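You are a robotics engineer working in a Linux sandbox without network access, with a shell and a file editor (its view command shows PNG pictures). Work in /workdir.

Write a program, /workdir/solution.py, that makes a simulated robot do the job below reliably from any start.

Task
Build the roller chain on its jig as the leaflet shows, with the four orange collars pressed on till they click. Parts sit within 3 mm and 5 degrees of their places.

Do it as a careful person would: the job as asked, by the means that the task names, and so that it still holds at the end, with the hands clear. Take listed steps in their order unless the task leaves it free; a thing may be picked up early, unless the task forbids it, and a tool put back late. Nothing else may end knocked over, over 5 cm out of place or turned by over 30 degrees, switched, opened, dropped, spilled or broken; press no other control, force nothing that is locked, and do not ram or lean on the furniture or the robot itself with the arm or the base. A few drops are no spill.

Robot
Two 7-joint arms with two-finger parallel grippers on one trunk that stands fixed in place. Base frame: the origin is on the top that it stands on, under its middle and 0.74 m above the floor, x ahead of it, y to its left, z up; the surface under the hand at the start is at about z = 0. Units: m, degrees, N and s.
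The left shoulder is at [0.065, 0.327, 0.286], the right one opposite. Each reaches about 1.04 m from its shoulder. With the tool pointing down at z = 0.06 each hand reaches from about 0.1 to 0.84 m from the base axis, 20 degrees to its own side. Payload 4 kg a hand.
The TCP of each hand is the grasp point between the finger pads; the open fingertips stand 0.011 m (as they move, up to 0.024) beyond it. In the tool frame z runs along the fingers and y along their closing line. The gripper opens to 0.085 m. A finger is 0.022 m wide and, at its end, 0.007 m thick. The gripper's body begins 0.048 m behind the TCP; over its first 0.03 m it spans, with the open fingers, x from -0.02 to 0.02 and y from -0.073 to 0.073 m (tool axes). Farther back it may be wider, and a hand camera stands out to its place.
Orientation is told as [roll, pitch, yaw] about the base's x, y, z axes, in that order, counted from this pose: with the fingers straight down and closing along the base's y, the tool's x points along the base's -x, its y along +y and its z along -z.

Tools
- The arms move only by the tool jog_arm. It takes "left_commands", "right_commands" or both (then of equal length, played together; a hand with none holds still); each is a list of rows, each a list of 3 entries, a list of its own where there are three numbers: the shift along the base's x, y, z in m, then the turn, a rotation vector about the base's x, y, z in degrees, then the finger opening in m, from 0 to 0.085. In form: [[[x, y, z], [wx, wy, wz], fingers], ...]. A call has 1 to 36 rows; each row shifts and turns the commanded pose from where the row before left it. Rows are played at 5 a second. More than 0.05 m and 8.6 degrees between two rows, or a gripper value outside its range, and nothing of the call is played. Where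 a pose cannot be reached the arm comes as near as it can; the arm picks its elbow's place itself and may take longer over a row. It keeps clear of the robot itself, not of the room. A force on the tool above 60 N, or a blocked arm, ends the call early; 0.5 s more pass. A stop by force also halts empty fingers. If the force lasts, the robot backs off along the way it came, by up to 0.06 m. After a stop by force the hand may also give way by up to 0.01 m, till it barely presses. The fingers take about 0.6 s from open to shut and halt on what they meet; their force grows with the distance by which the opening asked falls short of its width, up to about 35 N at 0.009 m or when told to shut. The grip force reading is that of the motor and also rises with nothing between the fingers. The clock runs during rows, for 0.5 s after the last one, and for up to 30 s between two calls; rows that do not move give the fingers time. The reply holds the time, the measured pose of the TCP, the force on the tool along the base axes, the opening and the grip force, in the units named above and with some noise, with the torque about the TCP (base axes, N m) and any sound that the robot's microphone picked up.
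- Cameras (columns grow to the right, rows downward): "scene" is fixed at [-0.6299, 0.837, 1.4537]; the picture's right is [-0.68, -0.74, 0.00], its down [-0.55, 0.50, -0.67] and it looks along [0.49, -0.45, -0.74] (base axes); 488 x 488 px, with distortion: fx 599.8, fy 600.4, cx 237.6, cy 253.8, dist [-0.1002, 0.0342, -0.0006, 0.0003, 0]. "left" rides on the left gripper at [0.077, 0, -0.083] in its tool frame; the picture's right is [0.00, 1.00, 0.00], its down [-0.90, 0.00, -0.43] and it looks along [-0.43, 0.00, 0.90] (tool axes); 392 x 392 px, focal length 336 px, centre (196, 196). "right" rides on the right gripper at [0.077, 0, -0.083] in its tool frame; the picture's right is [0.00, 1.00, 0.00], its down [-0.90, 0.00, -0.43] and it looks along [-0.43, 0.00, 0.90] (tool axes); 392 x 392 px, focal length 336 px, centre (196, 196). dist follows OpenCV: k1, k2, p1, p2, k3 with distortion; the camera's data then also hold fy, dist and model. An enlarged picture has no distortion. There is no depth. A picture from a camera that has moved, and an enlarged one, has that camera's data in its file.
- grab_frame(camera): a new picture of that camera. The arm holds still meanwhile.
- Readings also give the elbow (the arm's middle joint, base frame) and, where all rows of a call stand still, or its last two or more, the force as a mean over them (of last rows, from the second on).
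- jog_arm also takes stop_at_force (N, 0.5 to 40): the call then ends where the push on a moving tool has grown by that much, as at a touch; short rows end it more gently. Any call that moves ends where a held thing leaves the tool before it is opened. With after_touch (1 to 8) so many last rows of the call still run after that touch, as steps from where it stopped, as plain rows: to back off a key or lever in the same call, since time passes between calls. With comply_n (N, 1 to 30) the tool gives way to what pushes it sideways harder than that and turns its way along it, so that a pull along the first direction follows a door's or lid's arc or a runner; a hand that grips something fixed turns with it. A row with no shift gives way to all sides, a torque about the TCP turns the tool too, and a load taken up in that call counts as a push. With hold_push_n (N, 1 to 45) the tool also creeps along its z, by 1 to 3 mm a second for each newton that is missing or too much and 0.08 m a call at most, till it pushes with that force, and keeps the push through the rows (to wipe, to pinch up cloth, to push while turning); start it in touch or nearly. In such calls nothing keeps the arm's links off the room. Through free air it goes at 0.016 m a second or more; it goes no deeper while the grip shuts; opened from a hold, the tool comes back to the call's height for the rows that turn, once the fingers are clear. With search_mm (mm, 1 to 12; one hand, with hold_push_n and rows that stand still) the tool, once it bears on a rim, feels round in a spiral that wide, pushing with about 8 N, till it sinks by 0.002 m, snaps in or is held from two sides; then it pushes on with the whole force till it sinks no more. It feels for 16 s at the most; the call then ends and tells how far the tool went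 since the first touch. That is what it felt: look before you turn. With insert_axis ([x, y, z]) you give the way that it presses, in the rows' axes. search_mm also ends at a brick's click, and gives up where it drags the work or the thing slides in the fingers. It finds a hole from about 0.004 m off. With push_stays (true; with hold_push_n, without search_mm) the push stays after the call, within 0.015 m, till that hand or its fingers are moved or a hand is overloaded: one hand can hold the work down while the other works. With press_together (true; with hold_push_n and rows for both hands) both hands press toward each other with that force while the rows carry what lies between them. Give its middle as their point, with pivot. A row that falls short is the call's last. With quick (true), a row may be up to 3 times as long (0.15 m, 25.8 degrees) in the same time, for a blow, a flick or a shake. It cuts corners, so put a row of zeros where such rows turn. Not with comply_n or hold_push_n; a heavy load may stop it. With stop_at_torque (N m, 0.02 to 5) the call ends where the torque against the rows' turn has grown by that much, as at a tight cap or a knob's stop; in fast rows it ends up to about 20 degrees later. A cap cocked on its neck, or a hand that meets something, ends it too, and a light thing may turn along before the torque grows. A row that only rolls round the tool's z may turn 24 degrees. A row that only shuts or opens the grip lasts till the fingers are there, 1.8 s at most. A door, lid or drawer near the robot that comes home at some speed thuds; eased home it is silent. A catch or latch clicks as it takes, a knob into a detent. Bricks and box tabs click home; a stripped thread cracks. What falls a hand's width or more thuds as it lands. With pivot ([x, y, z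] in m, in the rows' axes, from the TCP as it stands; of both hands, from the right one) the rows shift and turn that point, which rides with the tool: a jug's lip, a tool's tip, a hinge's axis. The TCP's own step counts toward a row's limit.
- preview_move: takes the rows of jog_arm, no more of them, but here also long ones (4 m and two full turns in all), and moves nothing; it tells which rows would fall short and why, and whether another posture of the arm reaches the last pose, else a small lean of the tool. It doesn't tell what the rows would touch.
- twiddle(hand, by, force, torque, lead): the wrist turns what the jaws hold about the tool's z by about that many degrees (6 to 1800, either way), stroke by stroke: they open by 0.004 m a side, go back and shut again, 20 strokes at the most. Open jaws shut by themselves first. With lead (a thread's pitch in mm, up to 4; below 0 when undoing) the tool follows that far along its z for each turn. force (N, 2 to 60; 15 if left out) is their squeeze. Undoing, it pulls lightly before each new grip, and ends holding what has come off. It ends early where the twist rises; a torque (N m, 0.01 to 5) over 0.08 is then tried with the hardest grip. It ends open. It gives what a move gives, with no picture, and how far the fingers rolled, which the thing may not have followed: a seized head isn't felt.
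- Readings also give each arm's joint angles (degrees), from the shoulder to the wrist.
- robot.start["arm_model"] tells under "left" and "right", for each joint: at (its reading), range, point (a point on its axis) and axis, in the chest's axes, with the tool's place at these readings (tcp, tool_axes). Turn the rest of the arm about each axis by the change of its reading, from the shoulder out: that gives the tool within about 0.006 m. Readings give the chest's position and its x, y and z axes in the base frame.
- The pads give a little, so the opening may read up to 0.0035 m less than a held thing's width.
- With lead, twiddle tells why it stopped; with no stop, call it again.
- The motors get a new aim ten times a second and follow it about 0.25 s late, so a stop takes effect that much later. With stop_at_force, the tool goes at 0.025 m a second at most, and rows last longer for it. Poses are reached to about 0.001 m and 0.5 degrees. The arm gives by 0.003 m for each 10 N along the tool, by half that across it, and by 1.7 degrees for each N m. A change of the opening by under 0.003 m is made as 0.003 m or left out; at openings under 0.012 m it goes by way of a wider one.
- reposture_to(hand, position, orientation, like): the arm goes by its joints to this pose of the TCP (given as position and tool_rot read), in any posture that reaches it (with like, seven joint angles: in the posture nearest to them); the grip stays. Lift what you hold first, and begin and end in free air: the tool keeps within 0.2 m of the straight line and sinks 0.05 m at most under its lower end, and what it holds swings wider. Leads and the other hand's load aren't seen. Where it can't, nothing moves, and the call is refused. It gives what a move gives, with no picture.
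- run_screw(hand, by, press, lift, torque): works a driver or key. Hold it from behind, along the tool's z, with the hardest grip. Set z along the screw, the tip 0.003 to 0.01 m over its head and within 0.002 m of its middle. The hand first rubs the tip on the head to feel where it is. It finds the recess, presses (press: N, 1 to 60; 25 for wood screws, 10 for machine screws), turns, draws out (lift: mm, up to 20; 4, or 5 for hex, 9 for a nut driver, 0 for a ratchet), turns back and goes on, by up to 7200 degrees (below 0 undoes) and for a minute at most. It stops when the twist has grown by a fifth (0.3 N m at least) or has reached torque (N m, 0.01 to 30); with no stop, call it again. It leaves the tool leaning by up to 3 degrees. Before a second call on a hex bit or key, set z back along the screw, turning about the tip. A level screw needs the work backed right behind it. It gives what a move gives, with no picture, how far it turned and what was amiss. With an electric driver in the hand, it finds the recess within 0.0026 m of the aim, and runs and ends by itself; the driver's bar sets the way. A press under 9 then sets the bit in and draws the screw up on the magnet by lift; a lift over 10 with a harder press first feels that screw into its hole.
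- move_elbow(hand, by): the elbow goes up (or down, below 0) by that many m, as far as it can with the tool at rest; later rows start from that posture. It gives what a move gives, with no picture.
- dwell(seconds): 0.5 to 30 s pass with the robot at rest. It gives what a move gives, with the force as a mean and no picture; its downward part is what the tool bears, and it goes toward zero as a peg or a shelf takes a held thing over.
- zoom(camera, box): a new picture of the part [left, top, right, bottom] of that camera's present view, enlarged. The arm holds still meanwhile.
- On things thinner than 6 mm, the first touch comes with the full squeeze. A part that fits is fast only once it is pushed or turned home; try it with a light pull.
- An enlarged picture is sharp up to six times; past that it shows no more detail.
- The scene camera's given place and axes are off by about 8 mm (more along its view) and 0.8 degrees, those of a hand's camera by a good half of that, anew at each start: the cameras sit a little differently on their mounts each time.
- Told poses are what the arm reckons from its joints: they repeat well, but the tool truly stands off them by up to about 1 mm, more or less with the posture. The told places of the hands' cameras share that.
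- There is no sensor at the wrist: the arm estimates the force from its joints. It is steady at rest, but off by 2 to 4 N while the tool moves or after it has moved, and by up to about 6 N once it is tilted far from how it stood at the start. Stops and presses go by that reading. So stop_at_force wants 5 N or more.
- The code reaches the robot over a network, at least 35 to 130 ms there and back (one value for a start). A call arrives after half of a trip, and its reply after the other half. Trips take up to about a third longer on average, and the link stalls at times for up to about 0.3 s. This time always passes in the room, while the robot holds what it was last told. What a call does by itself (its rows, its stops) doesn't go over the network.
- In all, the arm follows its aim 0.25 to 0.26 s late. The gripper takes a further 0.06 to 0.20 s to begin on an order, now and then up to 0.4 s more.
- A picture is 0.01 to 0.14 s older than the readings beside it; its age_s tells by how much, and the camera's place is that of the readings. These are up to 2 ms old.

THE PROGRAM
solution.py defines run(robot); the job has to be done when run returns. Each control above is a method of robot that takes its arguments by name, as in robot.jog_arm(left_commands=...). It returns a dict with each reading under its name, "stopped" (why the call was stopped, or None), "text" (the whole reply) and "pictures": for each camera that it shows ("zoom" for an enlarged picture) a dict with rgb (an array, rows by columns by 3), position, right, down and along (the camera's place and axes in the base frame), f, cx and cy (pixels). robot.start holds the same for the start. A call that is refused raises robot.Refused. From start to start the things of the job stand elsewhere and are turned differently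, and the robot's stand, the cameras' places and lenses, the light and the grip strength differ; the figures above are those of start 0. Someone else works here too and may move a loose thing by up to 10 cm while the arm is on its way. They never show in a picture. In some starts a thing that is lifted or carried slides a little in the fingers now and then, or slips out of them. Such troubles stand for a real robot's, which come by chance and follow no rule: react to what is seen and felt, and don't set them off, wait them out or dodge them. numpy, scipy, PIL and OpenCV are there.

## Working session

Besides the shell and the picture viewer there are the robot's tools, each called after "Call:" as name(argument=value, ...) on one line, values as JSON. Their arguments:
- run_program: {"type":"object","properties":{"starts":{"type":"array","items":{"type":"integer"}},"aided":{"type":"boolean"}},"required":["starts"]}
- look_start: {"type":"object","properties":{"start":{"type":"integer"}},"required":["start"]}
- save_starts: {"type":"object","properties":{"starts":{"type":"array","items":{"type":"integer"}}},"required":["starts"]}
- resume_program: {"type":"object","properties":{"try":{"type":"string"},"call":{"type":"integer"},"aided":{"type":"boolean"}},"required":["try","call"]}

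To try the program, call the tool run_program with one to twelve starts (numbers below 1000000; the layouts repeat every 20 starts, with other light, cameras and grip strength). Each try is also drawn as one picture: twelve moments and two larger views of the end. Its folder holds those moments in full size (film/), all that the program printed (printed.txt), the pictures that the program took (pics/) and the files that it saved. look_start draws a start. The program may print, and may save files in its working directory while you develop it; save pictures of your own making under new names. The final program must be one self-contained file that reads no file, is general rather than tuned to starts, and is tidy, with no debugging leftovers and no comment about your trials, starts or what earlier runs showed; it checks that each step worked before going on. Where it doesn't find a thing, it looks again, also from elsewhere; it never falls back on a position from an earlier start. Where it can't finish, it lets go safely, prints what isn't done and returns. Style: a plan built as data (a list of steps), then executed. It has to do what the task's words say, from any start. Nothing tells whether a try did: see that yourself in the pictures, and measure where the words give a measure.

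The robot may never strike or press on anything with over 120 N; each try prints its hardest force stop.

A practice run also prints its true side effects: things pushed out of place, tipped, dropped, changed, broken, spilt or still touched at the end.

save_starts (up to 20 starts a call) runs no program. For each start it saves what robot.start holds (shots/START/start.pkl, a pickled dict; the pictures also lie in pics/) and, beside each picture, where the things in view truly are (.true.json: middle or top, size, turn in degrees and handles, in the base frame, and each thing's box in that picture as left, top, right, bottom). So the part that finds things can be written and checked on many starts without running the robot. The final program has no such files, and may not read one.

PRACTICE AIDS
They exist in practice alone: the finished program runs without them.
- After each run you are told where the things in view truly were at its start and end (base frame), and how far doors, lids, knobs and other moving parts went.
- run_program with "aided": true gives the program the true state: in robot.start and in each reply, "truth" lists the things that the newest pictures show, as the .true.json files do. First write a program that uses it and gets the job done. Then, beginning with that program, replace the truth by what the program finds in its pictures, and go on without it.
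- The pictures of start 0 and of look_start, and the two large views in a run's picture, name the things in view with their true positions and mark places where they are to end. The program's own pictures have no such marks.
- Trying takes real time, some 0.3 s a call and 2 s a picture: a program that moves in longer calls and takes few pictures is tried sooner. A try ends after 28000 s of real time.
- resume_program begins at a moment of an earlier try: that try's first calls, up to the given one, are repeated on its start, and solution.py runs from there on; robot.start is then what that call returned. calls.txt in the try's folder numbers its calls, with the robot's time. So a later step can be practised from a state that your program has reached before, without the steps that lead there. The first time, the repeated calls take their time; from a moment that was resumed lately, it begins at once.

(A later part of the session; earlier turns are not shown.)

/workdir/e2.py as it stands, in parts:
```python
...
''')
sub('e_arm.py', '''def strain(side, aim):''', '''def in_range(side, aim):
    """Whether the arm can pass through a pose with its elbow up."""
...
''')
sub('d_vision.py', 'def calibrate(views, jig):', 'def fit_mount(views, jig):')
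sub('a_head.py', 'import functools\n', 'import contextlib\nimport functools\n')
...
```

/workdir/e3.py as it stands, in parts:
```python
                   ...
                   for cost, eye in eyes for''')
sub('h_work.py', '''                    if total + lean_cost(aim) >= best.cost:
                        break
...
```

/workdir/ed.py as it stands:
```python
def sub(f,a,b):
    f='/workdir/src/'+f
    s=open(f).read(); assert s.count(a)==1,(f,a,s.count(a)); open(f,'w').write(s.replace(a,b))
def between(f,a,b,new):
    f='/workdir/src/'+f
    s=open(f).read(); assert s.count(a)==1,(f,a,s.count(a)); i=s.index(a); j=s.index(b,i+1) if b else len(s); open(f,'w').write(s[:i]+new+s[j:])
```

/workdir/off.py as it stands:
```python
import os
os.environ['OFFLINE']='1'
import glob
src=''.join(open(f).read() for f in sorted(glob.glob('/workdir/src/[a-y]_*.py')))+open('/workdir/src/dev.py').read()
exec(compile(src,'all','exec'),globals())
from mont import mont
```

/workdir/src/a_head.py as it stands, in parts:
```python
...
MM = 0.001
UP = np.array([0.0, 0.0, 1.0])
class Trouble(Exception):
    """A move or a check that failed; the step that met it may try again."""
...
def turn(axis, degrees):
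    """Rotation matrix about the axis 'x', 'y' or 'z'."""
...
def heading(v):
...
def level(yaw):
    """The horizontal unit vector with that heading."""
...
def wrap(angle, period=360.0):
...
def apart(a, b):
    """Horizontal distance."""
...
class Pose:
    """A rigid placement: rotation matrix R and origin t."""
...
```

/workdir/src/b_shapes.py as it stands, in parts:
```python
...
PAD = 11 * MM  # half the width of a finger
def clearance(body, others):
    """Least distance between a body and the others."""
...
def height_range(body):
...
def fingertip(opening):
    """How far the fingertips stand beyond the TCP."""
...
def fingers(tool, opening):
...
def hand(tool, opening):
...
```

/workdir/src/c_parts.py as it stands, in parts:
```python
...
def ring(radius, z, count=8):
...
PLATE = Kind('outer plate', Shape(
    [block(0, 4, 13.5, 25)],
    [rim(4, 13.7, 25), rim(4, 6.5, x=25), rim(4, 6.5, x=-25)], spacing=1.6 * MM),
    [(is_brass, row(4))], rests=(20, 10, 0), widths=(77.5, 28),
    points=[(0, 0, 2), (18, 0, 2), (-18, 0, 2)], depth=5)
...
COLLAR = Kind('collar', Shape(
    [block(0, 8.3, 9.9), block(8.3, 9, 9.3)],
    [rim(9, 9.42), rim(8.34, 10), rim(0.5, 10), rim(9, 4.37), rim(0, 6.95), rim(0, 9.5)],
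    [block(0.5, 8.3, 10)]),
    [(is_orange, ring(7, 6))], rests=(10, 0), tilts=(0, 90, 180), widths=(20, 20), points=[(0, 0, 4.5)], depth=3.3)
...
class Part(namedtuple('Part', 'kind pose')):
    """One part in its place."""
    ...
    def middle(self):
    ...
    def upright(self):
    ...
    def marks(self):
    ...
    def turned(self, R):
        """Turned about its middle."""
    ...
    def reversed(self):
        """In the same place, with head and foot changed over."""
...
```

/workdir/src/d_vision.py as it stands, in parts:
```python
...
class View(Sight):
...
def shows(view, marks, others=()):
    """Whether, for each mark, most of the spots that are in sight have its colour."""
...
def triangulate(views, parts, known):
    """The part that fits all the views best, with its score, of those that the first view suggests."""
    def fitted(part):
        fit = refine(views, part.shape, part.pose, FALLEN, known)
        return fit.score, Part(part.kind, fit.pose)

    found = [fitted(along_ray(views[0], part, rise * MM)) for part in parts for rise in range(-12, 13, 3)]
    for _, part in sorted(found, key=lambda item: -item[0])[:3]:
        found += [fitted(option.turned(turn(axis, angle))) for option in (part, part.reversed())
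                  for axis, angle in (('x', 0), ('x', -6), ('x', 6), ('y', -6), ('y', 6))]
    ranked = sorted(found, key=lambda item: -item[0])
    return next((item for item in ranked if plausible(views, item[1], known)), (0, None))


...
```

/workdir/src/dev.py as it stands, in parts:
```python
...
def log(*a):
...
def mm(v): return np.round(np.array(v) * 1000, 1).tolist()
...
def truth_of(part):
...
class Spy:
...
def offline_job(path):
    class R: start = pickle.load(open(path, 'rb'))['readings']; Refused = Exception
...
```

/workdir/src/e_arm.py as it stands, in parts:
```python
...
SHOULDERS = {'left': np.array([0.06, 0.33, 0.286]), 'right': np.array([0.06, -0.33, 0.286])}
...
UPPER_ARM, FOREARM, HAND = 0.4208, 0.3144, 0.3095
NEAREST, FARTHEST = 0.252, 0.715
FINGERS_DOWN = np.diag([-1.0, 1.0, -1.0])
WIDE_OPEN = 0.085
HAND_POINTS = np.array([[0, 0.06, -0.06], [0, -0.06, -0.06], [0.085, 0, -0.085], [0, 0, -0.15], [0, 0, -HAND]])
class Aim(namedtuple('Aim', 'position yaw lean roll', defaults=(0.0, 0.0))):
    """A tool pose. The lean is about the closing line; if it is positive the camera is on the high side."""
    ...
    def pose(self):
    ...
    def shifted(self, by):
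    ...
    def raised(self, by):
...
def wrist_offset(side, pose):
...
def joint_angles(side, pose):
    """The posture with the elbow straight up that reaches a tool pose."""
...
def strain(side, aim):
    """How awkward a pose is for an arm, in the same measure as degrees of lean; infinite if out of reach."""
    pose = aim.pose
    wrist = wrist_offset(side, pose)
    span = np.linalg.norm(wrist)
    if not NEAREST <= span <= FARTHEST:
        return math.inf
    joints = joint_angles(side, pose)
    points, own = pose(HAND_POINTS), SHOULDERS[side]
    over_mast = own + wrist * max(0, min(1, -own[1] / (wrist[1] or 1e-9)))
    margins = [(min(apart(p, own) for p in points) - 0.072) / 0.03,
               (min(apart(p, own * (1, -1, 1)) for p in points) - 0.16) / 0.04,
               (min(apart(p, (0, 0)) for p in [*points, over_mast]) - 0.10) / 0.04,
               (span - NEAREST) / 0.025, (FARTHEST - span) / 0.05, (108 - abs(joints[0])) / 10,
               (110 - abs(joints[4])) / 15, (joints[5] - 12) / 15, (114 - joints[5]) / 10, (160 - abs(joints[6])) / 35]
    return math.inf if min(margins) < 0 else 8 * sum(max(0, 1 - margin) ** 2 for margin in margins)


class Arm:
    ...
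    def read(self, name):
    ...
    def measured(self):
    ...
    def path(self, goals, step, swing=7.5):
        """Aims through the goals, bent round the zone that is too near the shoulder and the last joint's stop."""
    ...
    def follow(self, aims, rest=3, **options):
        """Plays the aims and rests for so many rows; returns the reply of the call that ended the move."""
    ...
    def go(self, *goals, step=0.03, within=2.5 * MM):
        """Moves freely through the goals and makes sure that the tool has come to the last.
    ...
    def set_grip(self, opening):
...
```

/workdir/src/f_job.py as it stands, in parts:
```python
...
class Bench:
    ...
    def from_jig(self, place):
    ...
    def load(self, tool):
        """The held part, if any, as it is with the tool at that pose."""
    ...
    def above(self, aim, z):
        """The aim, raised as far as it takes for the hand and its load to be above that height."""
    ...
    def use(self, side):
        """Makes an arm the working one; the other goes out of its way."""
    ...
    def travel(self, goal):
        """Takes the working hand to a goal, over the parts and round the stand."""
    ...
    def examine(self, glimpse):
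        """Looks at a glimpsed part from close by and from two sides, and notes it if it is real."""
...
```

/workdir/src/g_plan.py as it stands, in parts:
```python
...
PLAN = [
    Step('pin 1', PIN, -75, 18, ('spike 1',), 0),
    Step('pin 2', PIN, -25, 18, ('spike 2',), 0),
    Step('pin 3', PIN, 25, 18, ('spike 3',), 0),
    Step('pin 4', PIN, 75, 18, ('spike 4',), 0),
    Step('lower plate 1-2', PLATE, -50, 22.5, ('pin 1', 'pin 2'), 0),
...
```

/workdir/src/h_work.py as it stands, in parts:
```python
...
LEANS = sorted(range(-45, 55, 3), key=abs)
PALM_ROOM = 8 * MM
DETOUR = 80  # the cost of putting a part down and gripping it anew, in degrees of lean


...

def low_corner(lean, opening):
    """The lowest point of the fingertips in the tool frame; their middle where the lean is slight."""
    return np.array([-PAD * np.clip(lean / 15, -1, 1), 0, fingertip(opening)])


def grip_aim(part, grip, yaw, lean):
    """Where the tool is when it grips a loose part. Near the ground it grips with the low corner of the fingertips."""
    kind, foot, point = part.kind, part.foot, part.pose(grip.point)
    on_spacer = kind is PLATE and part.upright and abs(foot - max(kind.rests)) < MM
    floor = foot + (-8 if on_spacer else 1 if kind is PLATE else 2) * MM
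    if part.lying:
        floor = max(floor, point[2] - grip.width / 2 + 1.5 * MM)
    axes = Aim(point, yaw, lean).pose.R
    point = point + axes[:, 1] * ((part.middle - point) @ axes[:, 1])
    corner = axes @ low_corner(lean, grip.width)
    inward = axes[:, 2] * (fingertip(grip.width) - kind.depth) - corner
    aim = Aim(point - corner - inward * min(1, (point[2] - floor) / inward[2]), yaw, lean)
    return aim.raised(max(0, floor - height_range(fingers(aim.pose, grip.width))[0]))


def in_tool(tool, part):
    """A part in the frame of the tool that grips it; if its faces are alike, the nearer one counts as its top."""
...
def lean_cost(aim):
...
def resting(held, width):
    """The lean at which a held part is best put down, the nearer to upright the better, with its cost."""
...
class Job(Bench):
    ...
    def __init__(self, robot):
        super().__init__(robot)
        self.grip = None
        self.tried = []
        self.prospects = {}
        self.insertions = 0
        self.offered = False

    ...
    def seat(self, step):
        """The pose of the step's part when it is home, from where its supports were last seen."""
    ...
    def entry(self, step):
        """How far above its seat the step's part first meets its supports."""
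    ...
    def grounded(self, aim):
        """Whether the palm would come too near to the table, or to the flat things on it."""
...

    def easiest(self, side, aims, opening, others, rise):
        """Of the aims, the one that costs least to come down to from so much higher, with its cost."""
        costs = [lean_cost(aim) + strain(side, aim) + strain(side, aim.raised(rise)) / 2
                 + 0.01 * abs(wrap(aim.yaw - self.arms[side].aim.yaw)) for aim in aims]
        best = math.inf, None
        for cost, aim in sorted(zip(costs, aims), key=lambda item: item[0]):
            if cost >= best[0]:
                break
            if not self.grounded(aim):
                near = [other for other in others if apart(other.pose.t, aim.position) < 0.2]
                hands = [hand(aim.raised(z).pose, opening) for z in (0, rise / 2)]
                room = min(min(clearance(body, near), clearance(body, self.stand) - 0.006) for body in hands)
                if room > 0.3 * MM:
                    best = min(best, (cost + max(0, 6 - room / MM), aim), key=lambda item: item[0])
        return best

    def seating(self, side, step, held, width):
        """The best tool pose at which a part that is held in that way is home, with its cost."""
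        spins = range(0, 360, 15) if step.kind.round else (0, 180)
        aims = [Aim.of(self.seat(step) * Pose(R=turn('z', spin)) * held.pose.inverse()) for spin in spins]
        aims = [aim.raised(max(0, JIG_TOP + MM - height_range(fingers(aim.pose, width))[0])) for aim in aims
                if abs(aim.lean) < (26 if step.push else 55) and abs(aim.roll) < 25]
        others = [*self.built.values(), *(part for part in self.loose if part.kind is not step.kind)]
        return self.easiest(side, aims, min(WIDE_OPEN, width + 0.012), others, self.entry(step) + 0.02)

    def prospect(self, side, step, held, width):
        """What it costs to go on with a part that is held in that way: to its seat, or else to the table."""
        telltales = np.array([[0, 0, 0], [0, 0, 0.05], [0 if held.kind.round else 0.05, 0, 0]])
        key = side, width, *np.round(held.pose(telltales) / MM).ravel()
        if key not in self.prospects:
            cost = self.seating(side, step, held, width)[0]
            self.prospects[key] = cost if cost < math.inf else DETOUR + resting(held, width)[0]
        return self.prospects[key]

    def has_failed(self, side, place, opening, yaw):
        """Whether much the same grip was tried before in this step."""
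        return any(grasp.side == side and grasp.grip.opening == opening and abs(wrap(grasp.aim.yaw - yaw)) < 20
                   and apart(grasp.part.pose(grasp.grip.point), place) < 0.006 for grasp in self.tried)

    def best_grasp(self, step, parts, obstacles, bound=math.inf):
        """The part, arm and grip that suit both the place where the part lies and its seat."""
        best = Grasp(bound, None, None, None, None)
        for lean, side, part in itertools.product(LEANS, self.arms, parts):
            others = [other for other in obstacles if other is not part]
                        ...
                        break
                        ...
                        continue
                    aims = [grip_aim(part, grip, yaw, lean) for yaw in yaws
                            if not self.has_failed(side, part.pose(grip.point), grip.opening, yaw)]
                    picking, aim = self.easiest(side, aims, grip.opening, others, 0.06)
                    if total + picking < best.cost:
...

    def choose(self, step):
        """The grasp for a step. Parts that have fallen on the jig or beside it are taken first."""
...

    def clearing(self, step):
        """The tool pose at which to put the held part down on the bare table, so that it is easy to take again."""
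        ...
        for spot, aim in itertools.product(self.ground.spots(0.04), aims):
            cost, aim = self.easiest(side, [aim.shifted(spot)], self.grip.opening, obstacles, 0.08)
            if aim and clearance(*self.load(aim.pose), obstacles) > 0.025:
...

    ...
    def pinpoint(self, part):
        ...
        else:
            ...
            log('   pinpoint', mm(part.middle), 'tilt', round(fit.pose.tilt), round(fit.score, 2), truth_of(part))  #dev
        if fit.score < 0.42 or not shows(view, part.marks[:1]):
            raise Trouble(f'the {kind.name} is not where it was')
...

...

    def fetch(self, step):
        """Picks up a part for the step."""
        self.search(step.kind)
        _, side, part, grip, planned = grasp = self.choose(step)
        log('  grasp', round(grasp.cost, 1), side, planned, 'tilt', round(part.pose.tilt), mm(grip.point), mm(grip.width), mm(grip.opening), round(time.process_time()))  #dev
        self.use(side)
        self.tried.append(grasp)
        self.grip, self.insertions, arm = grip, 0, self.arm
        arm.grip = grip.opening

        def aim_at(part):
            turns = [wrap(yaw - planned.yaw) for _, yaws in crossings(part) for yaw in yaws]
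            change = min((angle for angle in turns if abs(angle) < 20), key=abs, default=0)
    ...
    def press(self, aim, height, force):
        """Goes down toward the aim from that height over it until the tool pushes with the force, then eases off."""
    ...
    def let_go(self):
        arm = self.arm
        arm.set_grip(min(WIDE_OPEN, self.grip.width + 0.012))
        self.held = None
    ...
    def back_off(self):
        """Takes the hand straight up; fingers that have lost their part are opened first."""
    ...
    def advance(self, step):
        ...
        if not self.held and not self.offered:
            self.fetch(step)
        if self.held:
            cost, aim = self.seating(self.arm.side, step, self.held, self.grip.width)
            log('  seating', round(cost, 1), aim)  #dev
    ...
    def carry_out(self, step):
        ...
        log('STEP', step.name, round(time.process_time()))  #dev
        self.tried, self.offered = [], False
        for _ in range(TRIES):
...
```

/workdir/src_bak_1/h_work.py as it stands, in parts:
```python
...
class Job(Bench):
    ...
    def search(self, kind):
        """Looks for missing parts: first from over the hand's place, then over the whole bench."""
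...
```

```bash
cd /workdir && cat body_drop.py | head -40; cat t18.py; cat t20.py; ls runs/020_start21/state* runs/020_start33/state* runs/020_start39/state* runs/020_start28/state* | tr '\n' ' '; grep -c INJECTED runs/020_start{21,33,39,28}/log.txt
```

```text
def run(robot):
    robot = Spy(robot)
    job = Job(robot)
    rng = np.random.default_rng(int(abs(robot.start['left_joint angles'][0] * 10 + robot.start['right_joint angles'][1] * 1000)))
    job.prepare()
    save_state(job, 0)
    job.lacking = lambda kind: 0
    for index in (0, 15, 11, 6, 4, 1, 16, 12, 7, 2, 13):
        step = PLAN[index]
        job.seating = lambda side, step, held: (0, None)
        job.tried = []
        try:
            log('STEP', step.name)
            job.fetch(step)
            arm = job.arm
            kind = step.kind
            share = rng.uniform(0.1, 1.0)
            goal = arm.aim.position * (1 - share) + share * job.jig((rng.uniform(-0.1, 0.1), 0, 0.05))
            aims = [job.above(Aim(goal, arm.aim.yaw + dy, lean), job.ceiling) for dy in (0, 45, -45, 90, -90, 180) for lean in ((30, -30, 40) if kind in (PIN, PEG, COLLAR) else (0, 10, -10))]
            aim = min(aims, key=lambda a: strain(arm.side, a))
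            if kind is LINK: aim = job.above(aim._replace(roll=50), job.ceiling)
            if kind is LINK and strain(arm.side, aim) > 20: aim = job.above(aim._replace(roll=-50), job.ceiling)
            job.travel(aim)
            arm.set_grip(0.06); job.held = None
            job.travel(job.above(arm.aim._replace(lean=0, roll=0), 0.12)) if strain(arm.side, arm.aim._replace(lean=0, roll=0)) < 20 else None
            arm.grip = WIDE_OPEN
            over = job.overhead(*aim.position[:2], 0.3)
            if clearance(hand(over.pose, WIDE_OPEN), job.stand) < 0.02: over = job.overhead(*aim.position[:2], HIGH + 0.115)
            job.travel(over)
            views = arm.quarters()
            ts = [t for v in views for t in (_N['truth'] or []) if t['name'] == NAME[kind]]
            log('DROP', kind.name, mm(aim.position), 'views', views[0].n, sorted(ts, key=lambda t: apart(t['centre'], aim.position))[:1])
            if ts:
                t = min(ts, key=lambda t: apart(t['centre'], aim.position))
                arm.grip = kind.opening
                for lean in (45, 0):
                    aims = [Aim(np.array(t['centre']), yaw, lean) for yaw in range(0, 360, 30)]
                    aims = [job.above(a.shifted(-0.008 * a.pose.R[:, 2]), job.ceiling) for a in aims]
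                    aim = min(aims, key=lambda a: strain(arm.side, a) + 100 * (clearance(hand(a.pose, 0.06), job.stand) < 0.02))
                    if strain(arm.side, aim) < 20:
from off import *
import re
rng=np.random.default_rng(int(sys.argv[1]))
def job_at(run,index):
    fs=sorted(glob.glob(run+'/state_*.pkl'),key=lambda f:int(re.search(r'state_(\d+)',f)[1]))
    job,_=offline_job(fs[index])
    job0,_=offline_job(fs[0])
    job.ground=Ground([load_view(run,k,job.arms['right' if k<8 else 'left'].mount) for k in range(16)])
    job.holder=find_holder(job0.loose)
    return job
for run in sys.argv[2:]:
  for index,tilt in ((0,0),(4,0),(0,94),(7,90),(12,90),(12,180),(15,90)):
    job=job_at(run,index); step=PLAN[index]; kind=step.kind
    if tilt:
        old=[p for p in job.loose if p.kind is kind]
        job.loose.remove(old[0])
        for _ in range(100):
            ms=stances(kind,tilt,0.01 if kind is not LINK else 0); part=ms[rng.integers(len(ms))].shifted((old[0].middle+rng.normal(size=3)*0.03)*(1,1,0))
            if clearance(part,job.loose+job.fixed)>0.001: break
        for k,p in enumerate(old[1:]): job.loose.remove(p) if rng.random()<0.5 else job.stand.append(Body(p.shape,p.pose)) or job.loose.remove(p)
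        job.loose.append(part)
    out=[]
    for n in range(5):
        t0=time.time()
        try: g=job.choose(step)
        except Trouble as e: out.append(str(e)); break
        job.arm=job.arms[g.side]; job.grip=g.grip; job.loose.remove(g.part); job.held=in_tool(g.aim.pose,g.part); job.arm.aim=g.aim
        c,aim=job.seating(g.side,step,job.held,g.grip.width)
        out.append(f'{g.side[0]} {g.cost:.0f} {g.aim} w{mm(g.grip.width)}/{mm(g.grip.opening)} {time.time()-t0:.0f}s')
        if aim: out.append(f'SEAT {aim}'); break
        t0=time.time()
        import io,contextlib
        _LOG=sys.modules['off'].__dict__; keep=_LOG['_LOG']; _LOG['_LOG']=io.StringIO()
        aim=job.clearing(step); _LOG['_LOG']=keep
        part=job.load(aim.pose)[0]; job.held=None
        out.append(f'put {aim} tilt {part.pose.tilt:.0f} foot {mm(part.foot)} {time.time()-t0:.0f}s')
        if kind.round:
            t=min(kind.tilts,key=lambda t:abs(t-part.pose.tilt)); part=Part(kind,Pose(R=turn('z',heading(part.pose.R[:,2])+90)@turn('x',t))).resting_on(0).shifted((0,0,0)); part=part.shifted((job.load(aim.pose) or [None]) and (aim.position-part.middle)*(1,1,0))
        elif part.pose.tilt<40: part=Part(kind,Pose(part.pose.t*(1,1,0),turn('z',part.pose.yaw)))
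        job.loose.append(part.resting_on(0))
    print(run[-2:],kind.name,tilt,' | '.join(out),flush=True)
import re,glob,numpy as np,collections
for run in sorted(glob.glob('runs/020_*')):
    D=collections.defaultdict(list); first=False
    for l in open(run+'/log.txt'):
        if 'STEP' in l: kind=next(w for w in ('pin','plate','link','collar','peg') if w in l)
        m=re.search(r'grasp \S+ (\w).* tilt (\d+)',l)
        if m: first=int(m[2])<5; side=m[1]
        m=re.search(r'held (\S+) \d+ moved (\[.*?\]) \[(.*?)\]',l)
        if m and first:
            first=False; x,y,z=eval(m[2]); D[kind].append(f'{side}{-0.62*x+0.78*z:.1f}/{0.78*x+0.62*z:.1f}/{float(m[3].split()[1]):.0f}')
    print(run[-2:],*(f'| {k} '+' '.join(v) for k,v in D.items()))
runs/020_start21/state_111.pkl runs/020_start21/state_129.pkl runs/020_start21/state_147.pkl runs/020_start21/state_185.pkl runs/020_start21/state_204.pkl runs/020_start21/state_225.pkl runs/020_start21/state_263.pkl runs/020_start21/state_281.pkl runs/020_start21/state_302.pkl runs/020_start21/state_474.pkl runs/020_start21/state_495.pkl runs/020_start21/state_533.pkl runs/020_start21/state_551.pkl runs/020_start21/state_569.pkl runs/020_start21/state_607.pkl runs/020_start21/state_655.pkl runs/020_start21/state_71.pkl runs/020_start28/state_111.pkl runs/020_start28/state_149.pkl runs/020_start28/state_167.pkl runs/020_start28/state_185.pkl runs/020_start28/state_204.pkl runs/020_start28/state_223.pkl runs/020_start28/state_262.pkl runs/020_start28/state_280.pkl runs/020_start28/state_319.pkl runs/020_start28/state_442.pkl runs/020_start28/state_67.pkl runs/020_start33/state_110.pkl runs/020_start33/state_129.pkl runs/020_start33/state_192.pkl runs/020_start33/state_72.pkl runs/020_start39/state_103.pkl runs/020_start39/state_121.pkl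 runs/020_start39/state_163.pkl runs/020_start39/state_181.pkl runs/020_start39/state_220.pkl runs/020_start39/state_239.pkl runs/020_start39/state_283.pkl runs/020_start39/state_304.pkl runs/020_start39/state_323.pkl runs/020_start39/state_360.pkl runs/020_start39/state_379.pkl runs/020_start39/state_397.pkl runs/020_start39/state_415.pkl runs/020_start39/state_67.pkl runs/020_start39/state_85.pkl runs/020_start21/log.txt:12
runs/020_start33/log.txt:4
runs/020_start39/log.txt:8
runs/020_start28/log.txt:8
```

```bash
cd /workdir && cat > t21.py <<'EOF'
from off import *
job,i=offline_job('runs/020_start28/state_442.pkl')
step=PLAN[i]
job.loose=[p for p in job.loose if p.kind is not PLATE]
part=Part(PLATE,Pose((0.4892,-0.0999,0),turn('z',0)))
job.loose.append(part); job.arm=job.arms['left']
g=job.choose(step); print(g.cost,g.side,g.aim)
held=in_tool(g.aim.pose,g.part)
for d in (-1,-0.5,0,0.5,1):
  for dx in (-1,0,1):
    h=Part(PLATE,Pose((dx*MM,0,0),turn('y',d))*held.pose)
    c,a=job.seating(g.side,step,h,g.grip.width); print(d,dx,round(c,1),a, a and (np.linalg.norm(wrist_offset('left',a.pose)).round(4),np.round(joint_angles('left',a.pose))))
EOF
python3 t21.py; python3 t20.py | cut -c1-330; grep -n "peg" runs/020_start21/log.txt | grep -i 'search\|triang' | head; grep -n 'triangulate' runs/020_start21/log.txt | tail -3 | cut -c1-200; grep -n 'triangulate' runs/020_start33/log.txt | tail -3 | cut -c1-200
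```

```text
23.671244331990916 left <[491.8, -99.9, 26.2] y-180.0 l12.0 r0.0>
-1 -1 16.3 <[270.0, 366.5, 83.7] y89.2 l13.0 r0.0> (np.float64(0.2561), array([-27.,  19.,   0., 143., -26.,  27., 142.]))
-1 0 16.2 <[270.0, 367.4, 83.5] y89.2 l13.0 r0.0> (np.float64(0.2565), array([-27.,  19.,   0., 143., -26.,  27., 142.]))
-1 1 16.0 <[270.0, 368.4, 83.3] y89.2 l13.0 r0.0> (np.float64(0.2568), array([-27.,  19.,   0., 143., -26.,  27., 142.]))
-0.5 -1 16.4 <[270.0, 366.5, 83.7] y89.2 l12.5 r0.0> (np.float64(0.2552), array([-26.,  19.,   0., 143., -26.,  26., 141.]))
-0.5 0 16.2 <[270.0, 367.4, 83.5] y89.2 l12.5 r0.0> (np.float64(0.2556), array([-26.,  19.,   0., 143., -26.,  26., 141.]))
-0.5 1 16.0 <[270.0, 368.4, 83.3] y89.2 l12.5 r0.0> (np.float64(0.2559), array([-27.,  19.,   0., 143., -26.,  26., 141.]))
0 -1 16.5 <[270.0, 366.5, 83.7] y89.2 l12.0 r0.0> (np.float64(0.2544), array([-26.,  19.,   0., 143., -25.,  26., 140.]))
0 0 16.3 <[270.0, 367.4, 83.5] y89.2 l12.0 r0.0> (np.float64(0.2547), array([-26.,  19.,   0., 143., -25.,  26., 140.]))
0 1 16.1 <[270.0, 368.4, 83.3] y89.2 l12.0 r0.0> (np.float64(0.255), array([-26.,  19.,   0., 143., -25.,  26., 140.]))
0.5 -1 16.6 <[270.0, 366.5, 83.7] y89.2 l11.5 r0.0> (np.float64(0.2535), array([-25.,  18.,   0., 143., -25.,  26., 139.]))
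0.5 0 16.4 <[270.0, 367.4, 83.5] y89.2 l11.5 r0.0> (np.float64(0.2538), array([-25.,  19.,   0., 143., -25.,  26., 139.]))
0.5 1 16.2 <[270.0, 368.4, 83.3] y89.2 l11.5 r0.0> (np.float64(0.2542), array([-25.,  19.,   0., 143., -24.,  26., 139.]))
1 -1 16.8 <[270.0, 366.5, 83.7] y89.2 l11.0 r0.0> (np.float64(0.2527), array([-24.,  18.,   0., 143., -24.,  25., 137.]))
1 0 16.6 <[270.0, 367.4, 83.5] y89.2 l11.0 r0.0> (np.float64(0.253), array([-25.,  18.,   0., 143., -24.,  25., 138.]))
1 1 16.4 <[270.0, 368.4, 83.3] y89.2 l11.0 r0.0> (np.float64(0.2533), array([-25.,  18.,   0., 143., -24.,  25., 138.]))
16 | pin l0.2/-0.1/0 l0.0/0.0/0 l0.3/-0.3/0 l0.1/-0.1/0 | plate r-0.5/-0.2/0 l0.5/-0.3/0 r1.3/1.3/-1 l0.3/-0.0/0 | link r-1.4/-0.3/-0 r0.3/-0.2/-0 | collar l-0.1/-0.2/1 l0.2/-0.5/0 l0.1/-0.1/0 l-0.2/-0.5/0 | peg l-0.0/-0.3/0 l-0.0/-0.4/0
17 | pin l0.7/0.1/0 l1.1/-0.1/1 l0.5/-0.3/0 r0.6/-0.3/-0 | plate l-0.0/-0.4/-0 l-0.5/-0.3/-0 l-0.2/-0.2/-0 r0.3/-0.2/-0 | link l1.0/0.0/0 r-0.1/-0.2/0 r0.6/0.4/0 | collar r-0.4/0.2/0 r-0.7/-0.3/1 l-0.2/-0.7/1 l0.2/-0.3/0 | peg l1.3/-0.2/0 l2.4/-0.3/1
18 | pin l-0.3/-0.2/0 l0.5/0.0/0 l0.1/-0.1/-0 l0.5/0.2/-0 | plate l0.3/0.1/-0 r0.1/-0.1/-0 l0.2/0.0/-0 l0.7/-0.5/0 | link l0.2/-0.1/0 r0.9/0.0/-0 r0.1/-0.1/0
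21 | pin l0.3/-0.2/0 l0.2/0.0/-0 l-0.1/0.2/0 l0.1/-0.2/0 | plate r-0.2/-0.4/-0 l0.8/-0.2/-0 r0.5/-0.2/-1 l1.6/0.2/-0 | link r0.7/0.4/0 r0.4/0.1/-0 | collar l-0.8/-0.3/0 l0.3/0.1/0 l-0.2/0.1/0 l-0.4/-0.7/-0 | peg l-0.2/-0.0/-0
23 | pin l0.6/0.1/0 l0.7/-0.1/0 l0.7/-0.1/0 l0.5/0.0/0 | plate l-0.6/0.0/-0 r0.3/-0.3/-0 r1.9/-0.4/-0 r1.3/0.3/-0 r0.2/0.0/-0 | link r-0.1/0.0/-0 r-0.0/0.2/0 | collar r-1.0/-0.9/0 r-0.2/-0.8/0 l3.4/0.4/-17 l-0.9/-0.2/1 | peg l1.4/0.5/0
26 | pin l1.5/-0.2/1 l1.3/-0.1/1 l1.2/-0.3/1 l1.0/-0.3/0 | plate l-0.7/-0.2/0 r-0.2/-0.0/-0 l0.2/0.0/0 l-0.2/-0.3/-0 | link r-0.2/-0.1/-0 r0.5/0.4/0 | collar l0.2/-0.2/0 l0.5/-0.3/-0 l0.3/0.2/0 l-0.1/-0.6/-0 | peg l0.1/-0.0/0 l0.5/-0.2/0
28 | pin l4.5/4.4/0 l0.5/-0.3/0 l0.1/0.2/0 l0.6/-0.1/0 | plate r0.1/0.1/-0 l1.6/1.0/-2 r-0.1/0.1/0 r-0.0/-0.1/-0 l0.2/0.2/-0 l0.1/-0.2/-0 l0.4/0.3/-0 l0.4/0.1/-0 l0.3/-0.2/-0 l0.3/-0.2/-0 l0.3/-0.0/-0 l0.3/-0.3/-0 | link r0.1/-0.2/0 r1.3/2.0/-0
30 | pin r0.5/0.3/0 l-0.4/-0.2/-0 l-0.7/0.1/-0 | plate r-0.4/-0.2/0 l-0.4/-0.2/-0 r0.4/-0.0/-0 l0.1/-0.6/-0 l-0.2/0.2/-0 | link r1.9/2.4/-0 l0.3/0.2/0 | collar l-0.5/-0.7/-0 l-0.3/-0.1/-0 l-1.4/-1.1/-0 | peg l-0.4/0.0/-0 l-0.3/0.0/-0
33 | pin l0.2/-0.1/0 r1.4/-0.0/1
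39 | pin l5.3/4.2/-0 l0.6/-0.1/0 l0.1/-0.2/0 l0.3/-0.0/0 | plate l0.6/-0.1/-0 r-0.1/0.0/-0 l-0.4/-0.7/0 r0.3/-0.2/-1 | link l0.2/-0.2/-0 l0.5/-0.3/-0 | collar l-0.7/-0.6/1 l-0.9/-0.8/0 l0.2/-0.5/-0
507:[c623  v234 1549.2]   search peg [([182.0, 304.0, 11.8], 90)] 664
413:[c515  v196 1315.5]    triangulate 0.95 [173.5, 642.2, 15.0] 1 foot 10.4 err[0.5, 0.2, 0.0] tilt 0
479:[c589  v222 1485.7]    triangulate 0.95 [180.9, 505.5, 3.9] 1 foot -0.7 err[-0.1, 0.5, -1.1] tilt 0
515:[c634  v236 1593.7]    triangulate 0.73 [179.0, 303.8, 9.2] 90 foot 1.8 err[1.0, -0.2, 1.2] tilt 90
65:[c92   v42   246.3]    triangulate 0.54 [326.5, 398.7, 15.7] 96 foot 7.7 err[2.5, -0.3, -2.3] tilt 94
114:[c150  v62   401.8]    triangulate 0.65 [244.9, 364.3, 17.0] 95 foot 9.5 err[-0.1, 0.3, -1.0] tilt 94
130:[c169  v67   477.1]    triangulate 0.69 [469.9, 352.3, 6.5] 93 foot -1.4 err[-0.1, -0.7, -1.5] tilt 94
```

```bash
cd /workdir && python3 - <<'EOF'
import pickle,glob
d=pickle.load(open(sorted(glob.glob('shots/*/start.pkl'))[0],'rb'))
m=d['arm_model']['left']
print([j['range'] for j in m['joints']] if 'joints' in m else m)
EOF
cp -r src src_bak_2; python3 - <<'EOF'
from ed import *
# slack at the limits
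sub('e_arm.py', "NEAREST, FARTHEST = 0.252, 0.715\n", "NEAREST, FARTHEST = 0.252, 0.715\nBORDERLINE = 100  # the cost of a pose just beyond a limit: it is not planned for, but will do if it comes about\n")
sub('e_arm.py', "    if not NEAREST <= span <= FARTHEST:\n", "    if not NEAREST - 0.01 <= span <= FARTHEST + 0.01:\n")
sub('e_arm.py', "    return math.inf if min(margins) < 0 else 8 * sum(max(0, 1 - margin) ** 2 for margin in margins)\n",
"""    if min(margins) < -0.15:
        return math.inf
    return 8 * sum(max(0, 1 - margin) ** 2 for margin in margins) + BORDERLINE * (min(margins) < 0)
""")
between('h_work.py', "    def easiest(", "    def seating(", '''    def easiest(self, side, aims, openings, others, rise):
        """Of the aims, the one that costs least to come down to from so much higher, with its cost.

        The fingers need room at each of the openings, and on the way at the first.
        """
        costs = [lean_cost(aim) + strain(side, aim) + strain(side, aim.raised(rise)) / 2
                 + 0.01 * abs(wrap(aim.yaw - self.arms[side].aim.yaw)) for aim in aims]
        best = math.inf, None
        for cost, aim in sorted(zip(costs, aims), key=lambda item: item[0]):
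            if cost >= best[0]:
                break
            if not self.grounded(aim):
                near = [other for other in others if apart(other.pose.t, aim.position) < 0.2]
                hands = [hand(aim.raised(z).pose, openings[0]) for z in (0, rise / 2)]
                room = min(*(clearance(body, self.stand) - 0.006 for body in hands),
                           *(clearance(body, near) for body in hands + [fingers(aim.pose, o) for o in openings[1:]]))
                if room > -0.5 * MM:
                    cost += max(0, 6 - room / MM) + BORDERLINE * (room < 0.3 * MM)
                    best = min(best, (cost, aim), key=lambda item: item[0])
        return best

''')
sub('h_work.py', "        return self.easiest(side, aims, min(WIDE_OPEN, width + 0.012), others, self.entry(step) + 0.02)\n",
"""        openings = min(WIDE_OPEN, width + RELEASE), width - SQUEEZE
        return self.easiest(side, aims, openings, others, self.entry(step) + 0.02)
""")
sub('h_work.py', "PALM_ROOM = 8 * MM\n", "PALM_ROOM = 8 * MM\nRELEASE, SQUEEZE = 12 * MM, 3 * MM  # how much wider and narrower than a part the fingers may stand\n")
sub('h_work.py', "arm.set_grip(min(WIDE_OPEN, self.grip.width + 0.012))", "arm.set_grip(min(WIDE_OPEN, self.grip.width + RELEASE))")
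sub('h_work.py', "cost if cost < math.inf else DETOUR + resting(held, width)[0]", "cost if cost < DETOUR else min(cost, DETOUR + resting(held, width)[0])")
sub('h_work.py', "self.easiest(side, aims, grip.opening, others, 0.06)", "self.easiest(side, aims, (grip.opening, width - SQUEEZE), others, 0.06)")
sub('h_work.py', "self.easiest(side, [aim.shifted(spot)], self.grip.opening, obstacles, 0.08)", "self.easiest(side, [aim.shifted(spot)], [self.grip.opening], obstacles, 0.08)")
sub('h_work.py', "if fit.score < 0.42 or not shows(view, part.marks[:1]):", "if fit.score < (0.42 if shows(view, part.marks[:1]) else 0.75):")
sub('d_vision.py', """        found += [fitted(option.turned(turn(axis, angle))) for option in (part, part.reversed())
""", """        options = [option for option in (part, part.reversed()) if part.kind.round or option.pose.tilt < 110]
        found += [fitted(option.turned(turn(axis, angle))) for option in options
""")
EOF
grep -n "press_home" -A18 src/h_work.py | sed -n 1,22p
```

```text
{'at': [118.41, -41.97, 71.67, 93.4, 40.11, 99.49, 135.42], 'range': [[-175.0, 175.0], [-126.0, 126.0], [-175.0, 175.0], [2.0, 145.0], [-175.0, 175.0], [-117.0, 117.0], [-175.0, 175.0]], 'point': [[0.06, 0.33, -0.1283], [0.0647, 0.3274, 0.0], [0.1373, 0.4481, 0.1565], [0.2003, 0.5689, 0.3169], [0.343, 0.4218, 0.3555], [0.4174, 0.3485, 0.3731], [0.4175, 0.3484, 0.2056]], 'axis': [[0.0, 0.0, -1.0], [0.8796, -0.4758, 0.0], [0.3181, 0.5882, 0.7435], [0.6124, 0.4712, -0.6348], [0.7036, -0.691, 0.1658], [0.7006, 0.7135, 0.0007], [0.0011, -0.0001, -1.0]], 'slides': [False, False, False, False, False, False, False], 'tcp': [0.4177, 0.3484, 0.0636], 'tool_axes': [[-1.0, -0.0018, -0.0011], [-0.0018, 1.0, -0.0001], [0.0011, -0.0001, -1.0]]}
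362:    def press_home(self, step):
363-        """Presses on the step's part with the shut fingertips."""
364-        arm, top = self.arm, self.seat(step)(step.kind.height * UP)
365-        aims = [Aim(top, yaw, lean) for yaw in range(0, 360, 30) for lean in (0, 15, -15)]
366-        aims = [aim.shifted(-aim.pose.R @ low_corner(aim.lean, 0)) for aim in aims]
367-        aim = self.easiest(arm.side, aims, 0, self.known, 0.04)[1]
368-        if aim is None:
369-            raise Trouble(f'the {arm.side} arm cannot press on the {step.kind.name}')
370-        log('   PRESS', aim)  #dev
371-        arm.grip = 0
372-        self.travel(aim.raised(0.012))
373-        self.press(aim, 0.011, step.push + 8)
374-        log('   pressed', mm(arm.measured.position - aim.position), arm.clicked)  #dev
375-        arm.go(aim.raised(0.03), step=0.006, within=0.004)
376-        arm.set_grip(0.04)
377-
378-    def let_go(self):
379-        arm = self.arm
380-        arm.set_grip(min(WIDE_OPEN, self.grip.width + RELEASE))
--
404:            self.press_home(step)
405-        self.travel(self.vantage(self.arm.aim, [part]))
```

```bash
cd /workdir && python3 - <<'EOF'
from ed import *
between('h_work.py', "def low_corner(", "def grip_aim(", '''def low_corner(axes, opening):
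    """From the TCP to the lowest point of the fingertips, or to their middle where the tool is nearly upright."""
    return axes @ np.r_[np.array([PAD, 7 * MM]) * (-4 * axes[2, :2]).clip(-1, 1), fingertip(opening)]


def touches(point):
    """The tool poses at which the shut fingertips touch a point from above."""
    aims = [Aim(point, *angles) for angles in itertools.product(range(0, 360, 30), range(-45, 46, 15), (0, -20, 20))]
    return [aim.shifted(-low_corner(aim.pose.R, 0)) for aim in aims]


''')
sub('h_work.py', "    corner = axes @ low_corner(lean, grip.width)\n", "    corner = low_corner(axes, grip.width)\n")
sub('h_work.py', """        arm, top = self.arm, self.seat(step)(step.kind.height * UP)
        aims = [Aim(top, yaw, lean) for yaw in range(0, 360, 30) for lean in (0, 15, -15)]
        aims = [aim.shifted(-aim.pose.R @ low_corner(aim.lean, 0)) for aim in aims]
        aim = self.easiest(arm.side, aims, 0, self.known, 0.04)[1]
""", """        arm = self.arm
        aim = self.easiest(arm.side, touches(self.seat(step)(step.kind.height * UP)), [0], self.known, 0.04)[1]
""")
between('h_work.py', "    def has_failed(", "    def best_grasp(", '''    def has_failed(self, side, aim, opening):
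        """Whether much the same grip was tried before in this step."""
        return any(grasp.side == side and grasp.grip.opening == opening and abs(wrap(grasp.aim.yaw - aim.yaw)) < 20
                   and apart(grasp.aim.position, aim.position) < 0.009 for grasp in self.tried)

''')
sub('h_work.py', """                    aims = [grip_aim(part, grip, yaw, lean) for yaw in yaws
                            if not self.has_failed(side, part.pose(grip.point), grip.opening, yaw)]
""", """                    aims = [grip_aim(part, grip, yaw, lean) for yaw in yaws]
                    aims = [aim for aim in aims if not self.has_failed(side, aim, grip.opening)]
""")
between('h_work.py', "    def choose(", "    def clearing(", '''    def choose(self, step, parts):
        """The grasp for a step, if there is one. Parts that have fallen on the jig or beside it are taken first."""
        strays = [part for part in parts if self.from_jig(part.middle) < 0.02]
        self.prospects = {}
        for candidates, obstacles in ((strays, self.loose), (parts, self.loose), (parts, [])):
            grasp = self.best_grasp(step, candidates, obstacles + self.fixed)
            if grasp.part:
                return grasp
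        return None

    def escapes(self, part, others):
        """The level shifts that take a part to a freer place without running it into the others, the best first."""
        options = []
        for yaw, reach in itertools.product(range(0, 360, 15), (0.04, 0.08)):
            shift = reach * level(yaw)
            rooms = [clearance(part.shifted(share * shift), others) for share in (0, 0.1, 0.25, 0.5, 0.75, 1)]
            end = part.middle + shift
            if min(rooms) > min(rooms[0], 2 * MM) - MM and all(apart(end, goal) > 0.025 for goal in self.dragged):
                ease = min(30, *(strain(side, Aim(end, heading(end - SHOULDERS[side]) + 180)) for side in self.arms))
                room = min(rooms[-1], 0.03) + min(self.ground.room(end[None])[0], 0.03)
                options.append((ease - 500 * room + 100 * reach, shift))
        return [shift for _, shift in sorted(options, key=lambda option: option[0])]

''')
sub('h_work.py', """        self.search(step.kind)
        _, side, part, grip, planned = grasp = self.choose(step)
""", """        _, side, part, grip, planned = grasp
""")
sub('h_work.py', """    def fetch(self, step):
        \"\"\"Picks up a part for the step.\"\"\"
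""", """    def drag(self, part):
        \"\"\"Drags a part that no grip suits to a freer place, with the shut fingertips pressed on it.\"\"\"
        others = [other for other in self.loose + self.fixed if other is not part]
        top = np.r_[part.middle[:2], height_range(part)[1]]
        for shift in self.escapes(part, others):
            options = [(*self.easiest(side, [aim for aim in touches(top) if strain(side, aim.shifted(shift)) < BORDERLINE],
                                      [0], others, 0.06), side) for side in self.arms]
            _, aim, side = min(options, key=lambda option: option[0])
            if aim:
                break
        else:
            raise Trouble(f'no arm can take the {part.kind.name}')
        log('  DRAG', side, aim, mm(shift), truth_of(part), round(time.process_time()))  #dev
        self.use(side)
        arm = self.arm
        arm.grip = 0
        self.dragged.append(part.middle + shift)
        self.loose.remove(part)
        self.travel(self.above(aim, self.ceiling))
        arm.go(aim.raised(0.008), step=0.012)
        self.press(aim, 0.007, 8)
        pressed = arm.aim.raised(-2 * MM)
        arm.follow(arm.path([pressed, pressed.shifted(shift)], 0.003), stop_at_force=20)
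        log('   dragged', mm(pressed.position - aim.position), mm(arm.measured.position - aim.position), arm.read('contact_force'))  #dev
        moved = part.shifted((arm.measured.position - aim.position) * (1, 1, 0))
        self.back_off()
        self.examine(moved)

    def fetch(self, step, grasp):
        \"\"\"Picks up a part for the step.\"\"\"
""")
sub('h_work.py', """            self.fetch(step)
        if self.held:
""", """            self.search(step.kind)
            parts = [part for part in self.loose if part.kind is step.kind]
            if not parts:
                raise Trouble(f'no {step.kind.name} is to be found')
            grasp = self.choose(step, parts)
            if not grasp:
                return self.drag(parts[-1])
            self.fetch(step, grasp)
        if self.held:
""")
sub('h_work.py', "        self.tried = []\n        self.prospects = {}\n", "        self.tried, self.dragged = [], []\n        self.prospects = {}\n")
sub('h_work.py', "self.tried, self.offered = [], False", "self.tried, self.dragged, self.offered = [], [], False")
sub('h_work.py', "    def fetch(self, step, grasp):\n        \"\"\"Picks up a part for the step.\"\"\"", "    def fetch(self, step, grasp):\n        \"\"\"Picks up a part for the step.\"\"\"")
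EOF
cat > t22.py <<'EOF'
from off import *
for run,st in (('21',655),('33',192),('39',415)):
    job,i=offline_job(f'runs/020_start{run}/state_{st}.pkl')
    step=PLAN[i]
    if run=='39':
        job.loose=[p for p in job.loose if p.kind is not COLLAR]+[Part(COLLAR,Pose((0.2445,0.3491,0.018)))]
    parts=[p for p in job.loose if p.kind is step.kind]
    part=parts[-1]
    others=[o for o in job.loose+job.fixed if o is not part]
    t0=time.time()
    g=job.choose(step,parts); print(run,step.name,g and (g.cost,g.side,g.aim,g.grip),time.time()-t0); t0=time.time()
    sh=job.escapes(part,others); print(mm(part.middle),heading(part.pose.R[:,2]),[mm(s[:2]) for s in sh[:5]],time.time()-t0); t0=time.time()
    top=np.r_[part.middle[:2], height_range(part)[1]]
    for shift in sh[:2]:
        print([(*job.easiest(side, [aim for aim in touches(top) if strain(side, aim.shifted(shift)) < BORDERLINE],[0], others, 0.06), side) for side in job.arms],time.time()-t0)
EOF
python3 t22.py
```

```text
21 peg 4 None 19.333611488342285
[179.0, 303.8, 7.4] -71.50656813879671 [[0.0, 40.0], [-10.4, 38.6], [-20.0, 34.6], [-28.3, 28.3], [-34.6, 20.0]] 0.8527364730834961
[(np.float64(20.10042107745933), <[181.3, 303.8, 40.7] y-180.0 l-30.0 r0.0>, 'left'), (inf, None, 'right')] 0.10019421577453613
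[(np.float64(20.10042107745933), <[181.3, 303.8, 40.7] y-180.0 l-30.0 r0.0>, 'left'), (inf, None, 'right')] 0.1975574493408203
33 pin 4 None 12.637698888778687
[326.5, 398.7, 18.0] -88.6771228576357 [[40.0, 69.3], [20.7, 77.3], [0.0, 80.0], [20.0, 34.6], [-40.0, -69.3]] 0.5587632656097412
[(np.float64(5.043511638055505), <[326.5, 398.7, 52.9] y150.0 l0.0 r0.0>, 'left'), (np.float64(18.570864852886807), <[325.4, 396.7, 55.2] y-120.0 l30.0 r0.0>, 'right')] 0.13402724266052246
[(np.float64(5.043511638055505), <[326.5, 398.7, 52.9] y150.0 l0.0 r0.0>, 'left'), (np.float64(18.570864852886807), <[325.4, 396.7, 55.2] y-120.0 l30.0 r0.0>, 'right')] 0.26824235916137695
39 collar 4 (np.float64(133.86835653633256), 'right', <[244.0, 349.1, 44.4] y-180.0 l3.0 r0.0>, Grip(point=array([0.    , 0.    , 0.0045]), width=np.float64(0.02), opening=np.float64(0.041999999999999996))) 29.51205825805664
[244.5, 349.1, 22.5] 0.0 [[-69.3, 40.0], [-77.3, 20.7], [-80.0, 0.0], [56.6, -56.6], [-56.6, 56.6]] 0.5014948844909668
[(inf, None, 'left'), (inf, None, 'right')] 2.089146614074707
[(inf, None, 'left'), (inf, None, 'right')] 3.796430826187134
```

```bash
cd /workdir && python3 - <<'EOF'
from ed import *
sub('h_work.py', """                ease = min(30, *(strain(side, Aim(end, heading(end - SHOULDERS[side]) + 180)) for side in self.arms))
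                room = min(rooms[-1], 0.03) + min(self.ground.room(end[None])[0], 0.03)
                options.append((ease - 500 * room + 100 * reach, shift))
""", """                room = min(rooms[-1], 0.03) + min(self.ground.room(end[None])[0], 0.03)
                handy = min(0.28, apart(end, (0, 0)), *(apart(end, shoulder) for shoulder in SHOULDERS.values()))
                options.append((reach / 5 - room - handy, shift))
""")
sub('h_work.py', """        top = np.r_[part.middle[:2], height_range(part)[1]]
        for shift in self.escapes(part, others):
            options = [(*self.easiest(side, [aim for aim in touches(top) if strain(side, aim.shifted(shift)) < BORDERLINE],
                                      [0], others, 0.06), side) for side in self.arms]
            _, aim, side = min(options, key=lambda option: option[0])
            if aim:
                break
        else:
            raise Trouble(f'no arm can take the {part.kind.name}')
""", """        side, aim, shift = self.best_drag(part, others)
""")
sub('h_work.py', """        others = [other for other in self.loose + self.fixed if other is not part]
        side, aim, shift = self.best_drag(part, others)
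""", """        side, aim, shift = self.best_drag(part)
""")
sub('h_work.py', """    def clearing(self, step):""", """    def best_drag(self, part):
        \"\"\"The arm, the tool pose on top of a part and the shift with which it is best dragged free.\"\"\"
        others = [other for other in self.loose + self.fixed if other is not part]
        top = np.r_[part.middle[:2], height_range(part)[1]]
        shifts = self.escapes(part, others)[:8]
        for points, shift in itertools.product(([top], top + ring(6, 0, 4)), shifts):
            aims = [aim for point in points for aim in touches(point)]
            options = [(*self.easiest(side, [aim for aim in aims if strain(side, aim.shifted(shift)) < math.inf],
                                      [0], others, 0.06), side) for side in self.arms]
            _, aim, side = min(options, key=lambda option: option[0])
            if aim:
                return side, aim, shift
        raise Trouble(f'no arm can take the {part.kind.name}')

    def clearing(self, step):""")
EOF
cat > t22.py <<'EOF'
from off import *
for run,st in (('21',655),('33',192),('39',415)):
    job,i=offline_job(f'runs/020_start{run}/state_{st}.pkl')
    step=PLAN[i]
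    if run=='39':
        job.loose=[p for p in job.loose if p.kind is not COLLAR]+[Part(COLLAR,Pose((0.2445,0.3491,0.018)))]
    part=[p for p in job.loose if p.kind is step.kind][-1]
    t0=time.time()
    print(job.best_drag(part),time.time()-t0)
EOF
python3 t22.py
```

```text
('left', <[181.3, 303.8, 40.7] y-180.0 l-30.0 r0.0>, array([ 0.0207, -0.0773,  0.    ])) 1.0963542461395264
('left', <[326.5, 398.7, 52.9] y150.0 l0.0 r0.0>, array([-0.0104,  0.0386,  0.    ])) 0.8979809284210205
('left', <[234.0, 349.1, 52.7] y-180.0 l-15.0 r0.0>, array([0.0693, 0.04  , 0.    ])) 41.6436071395874
```

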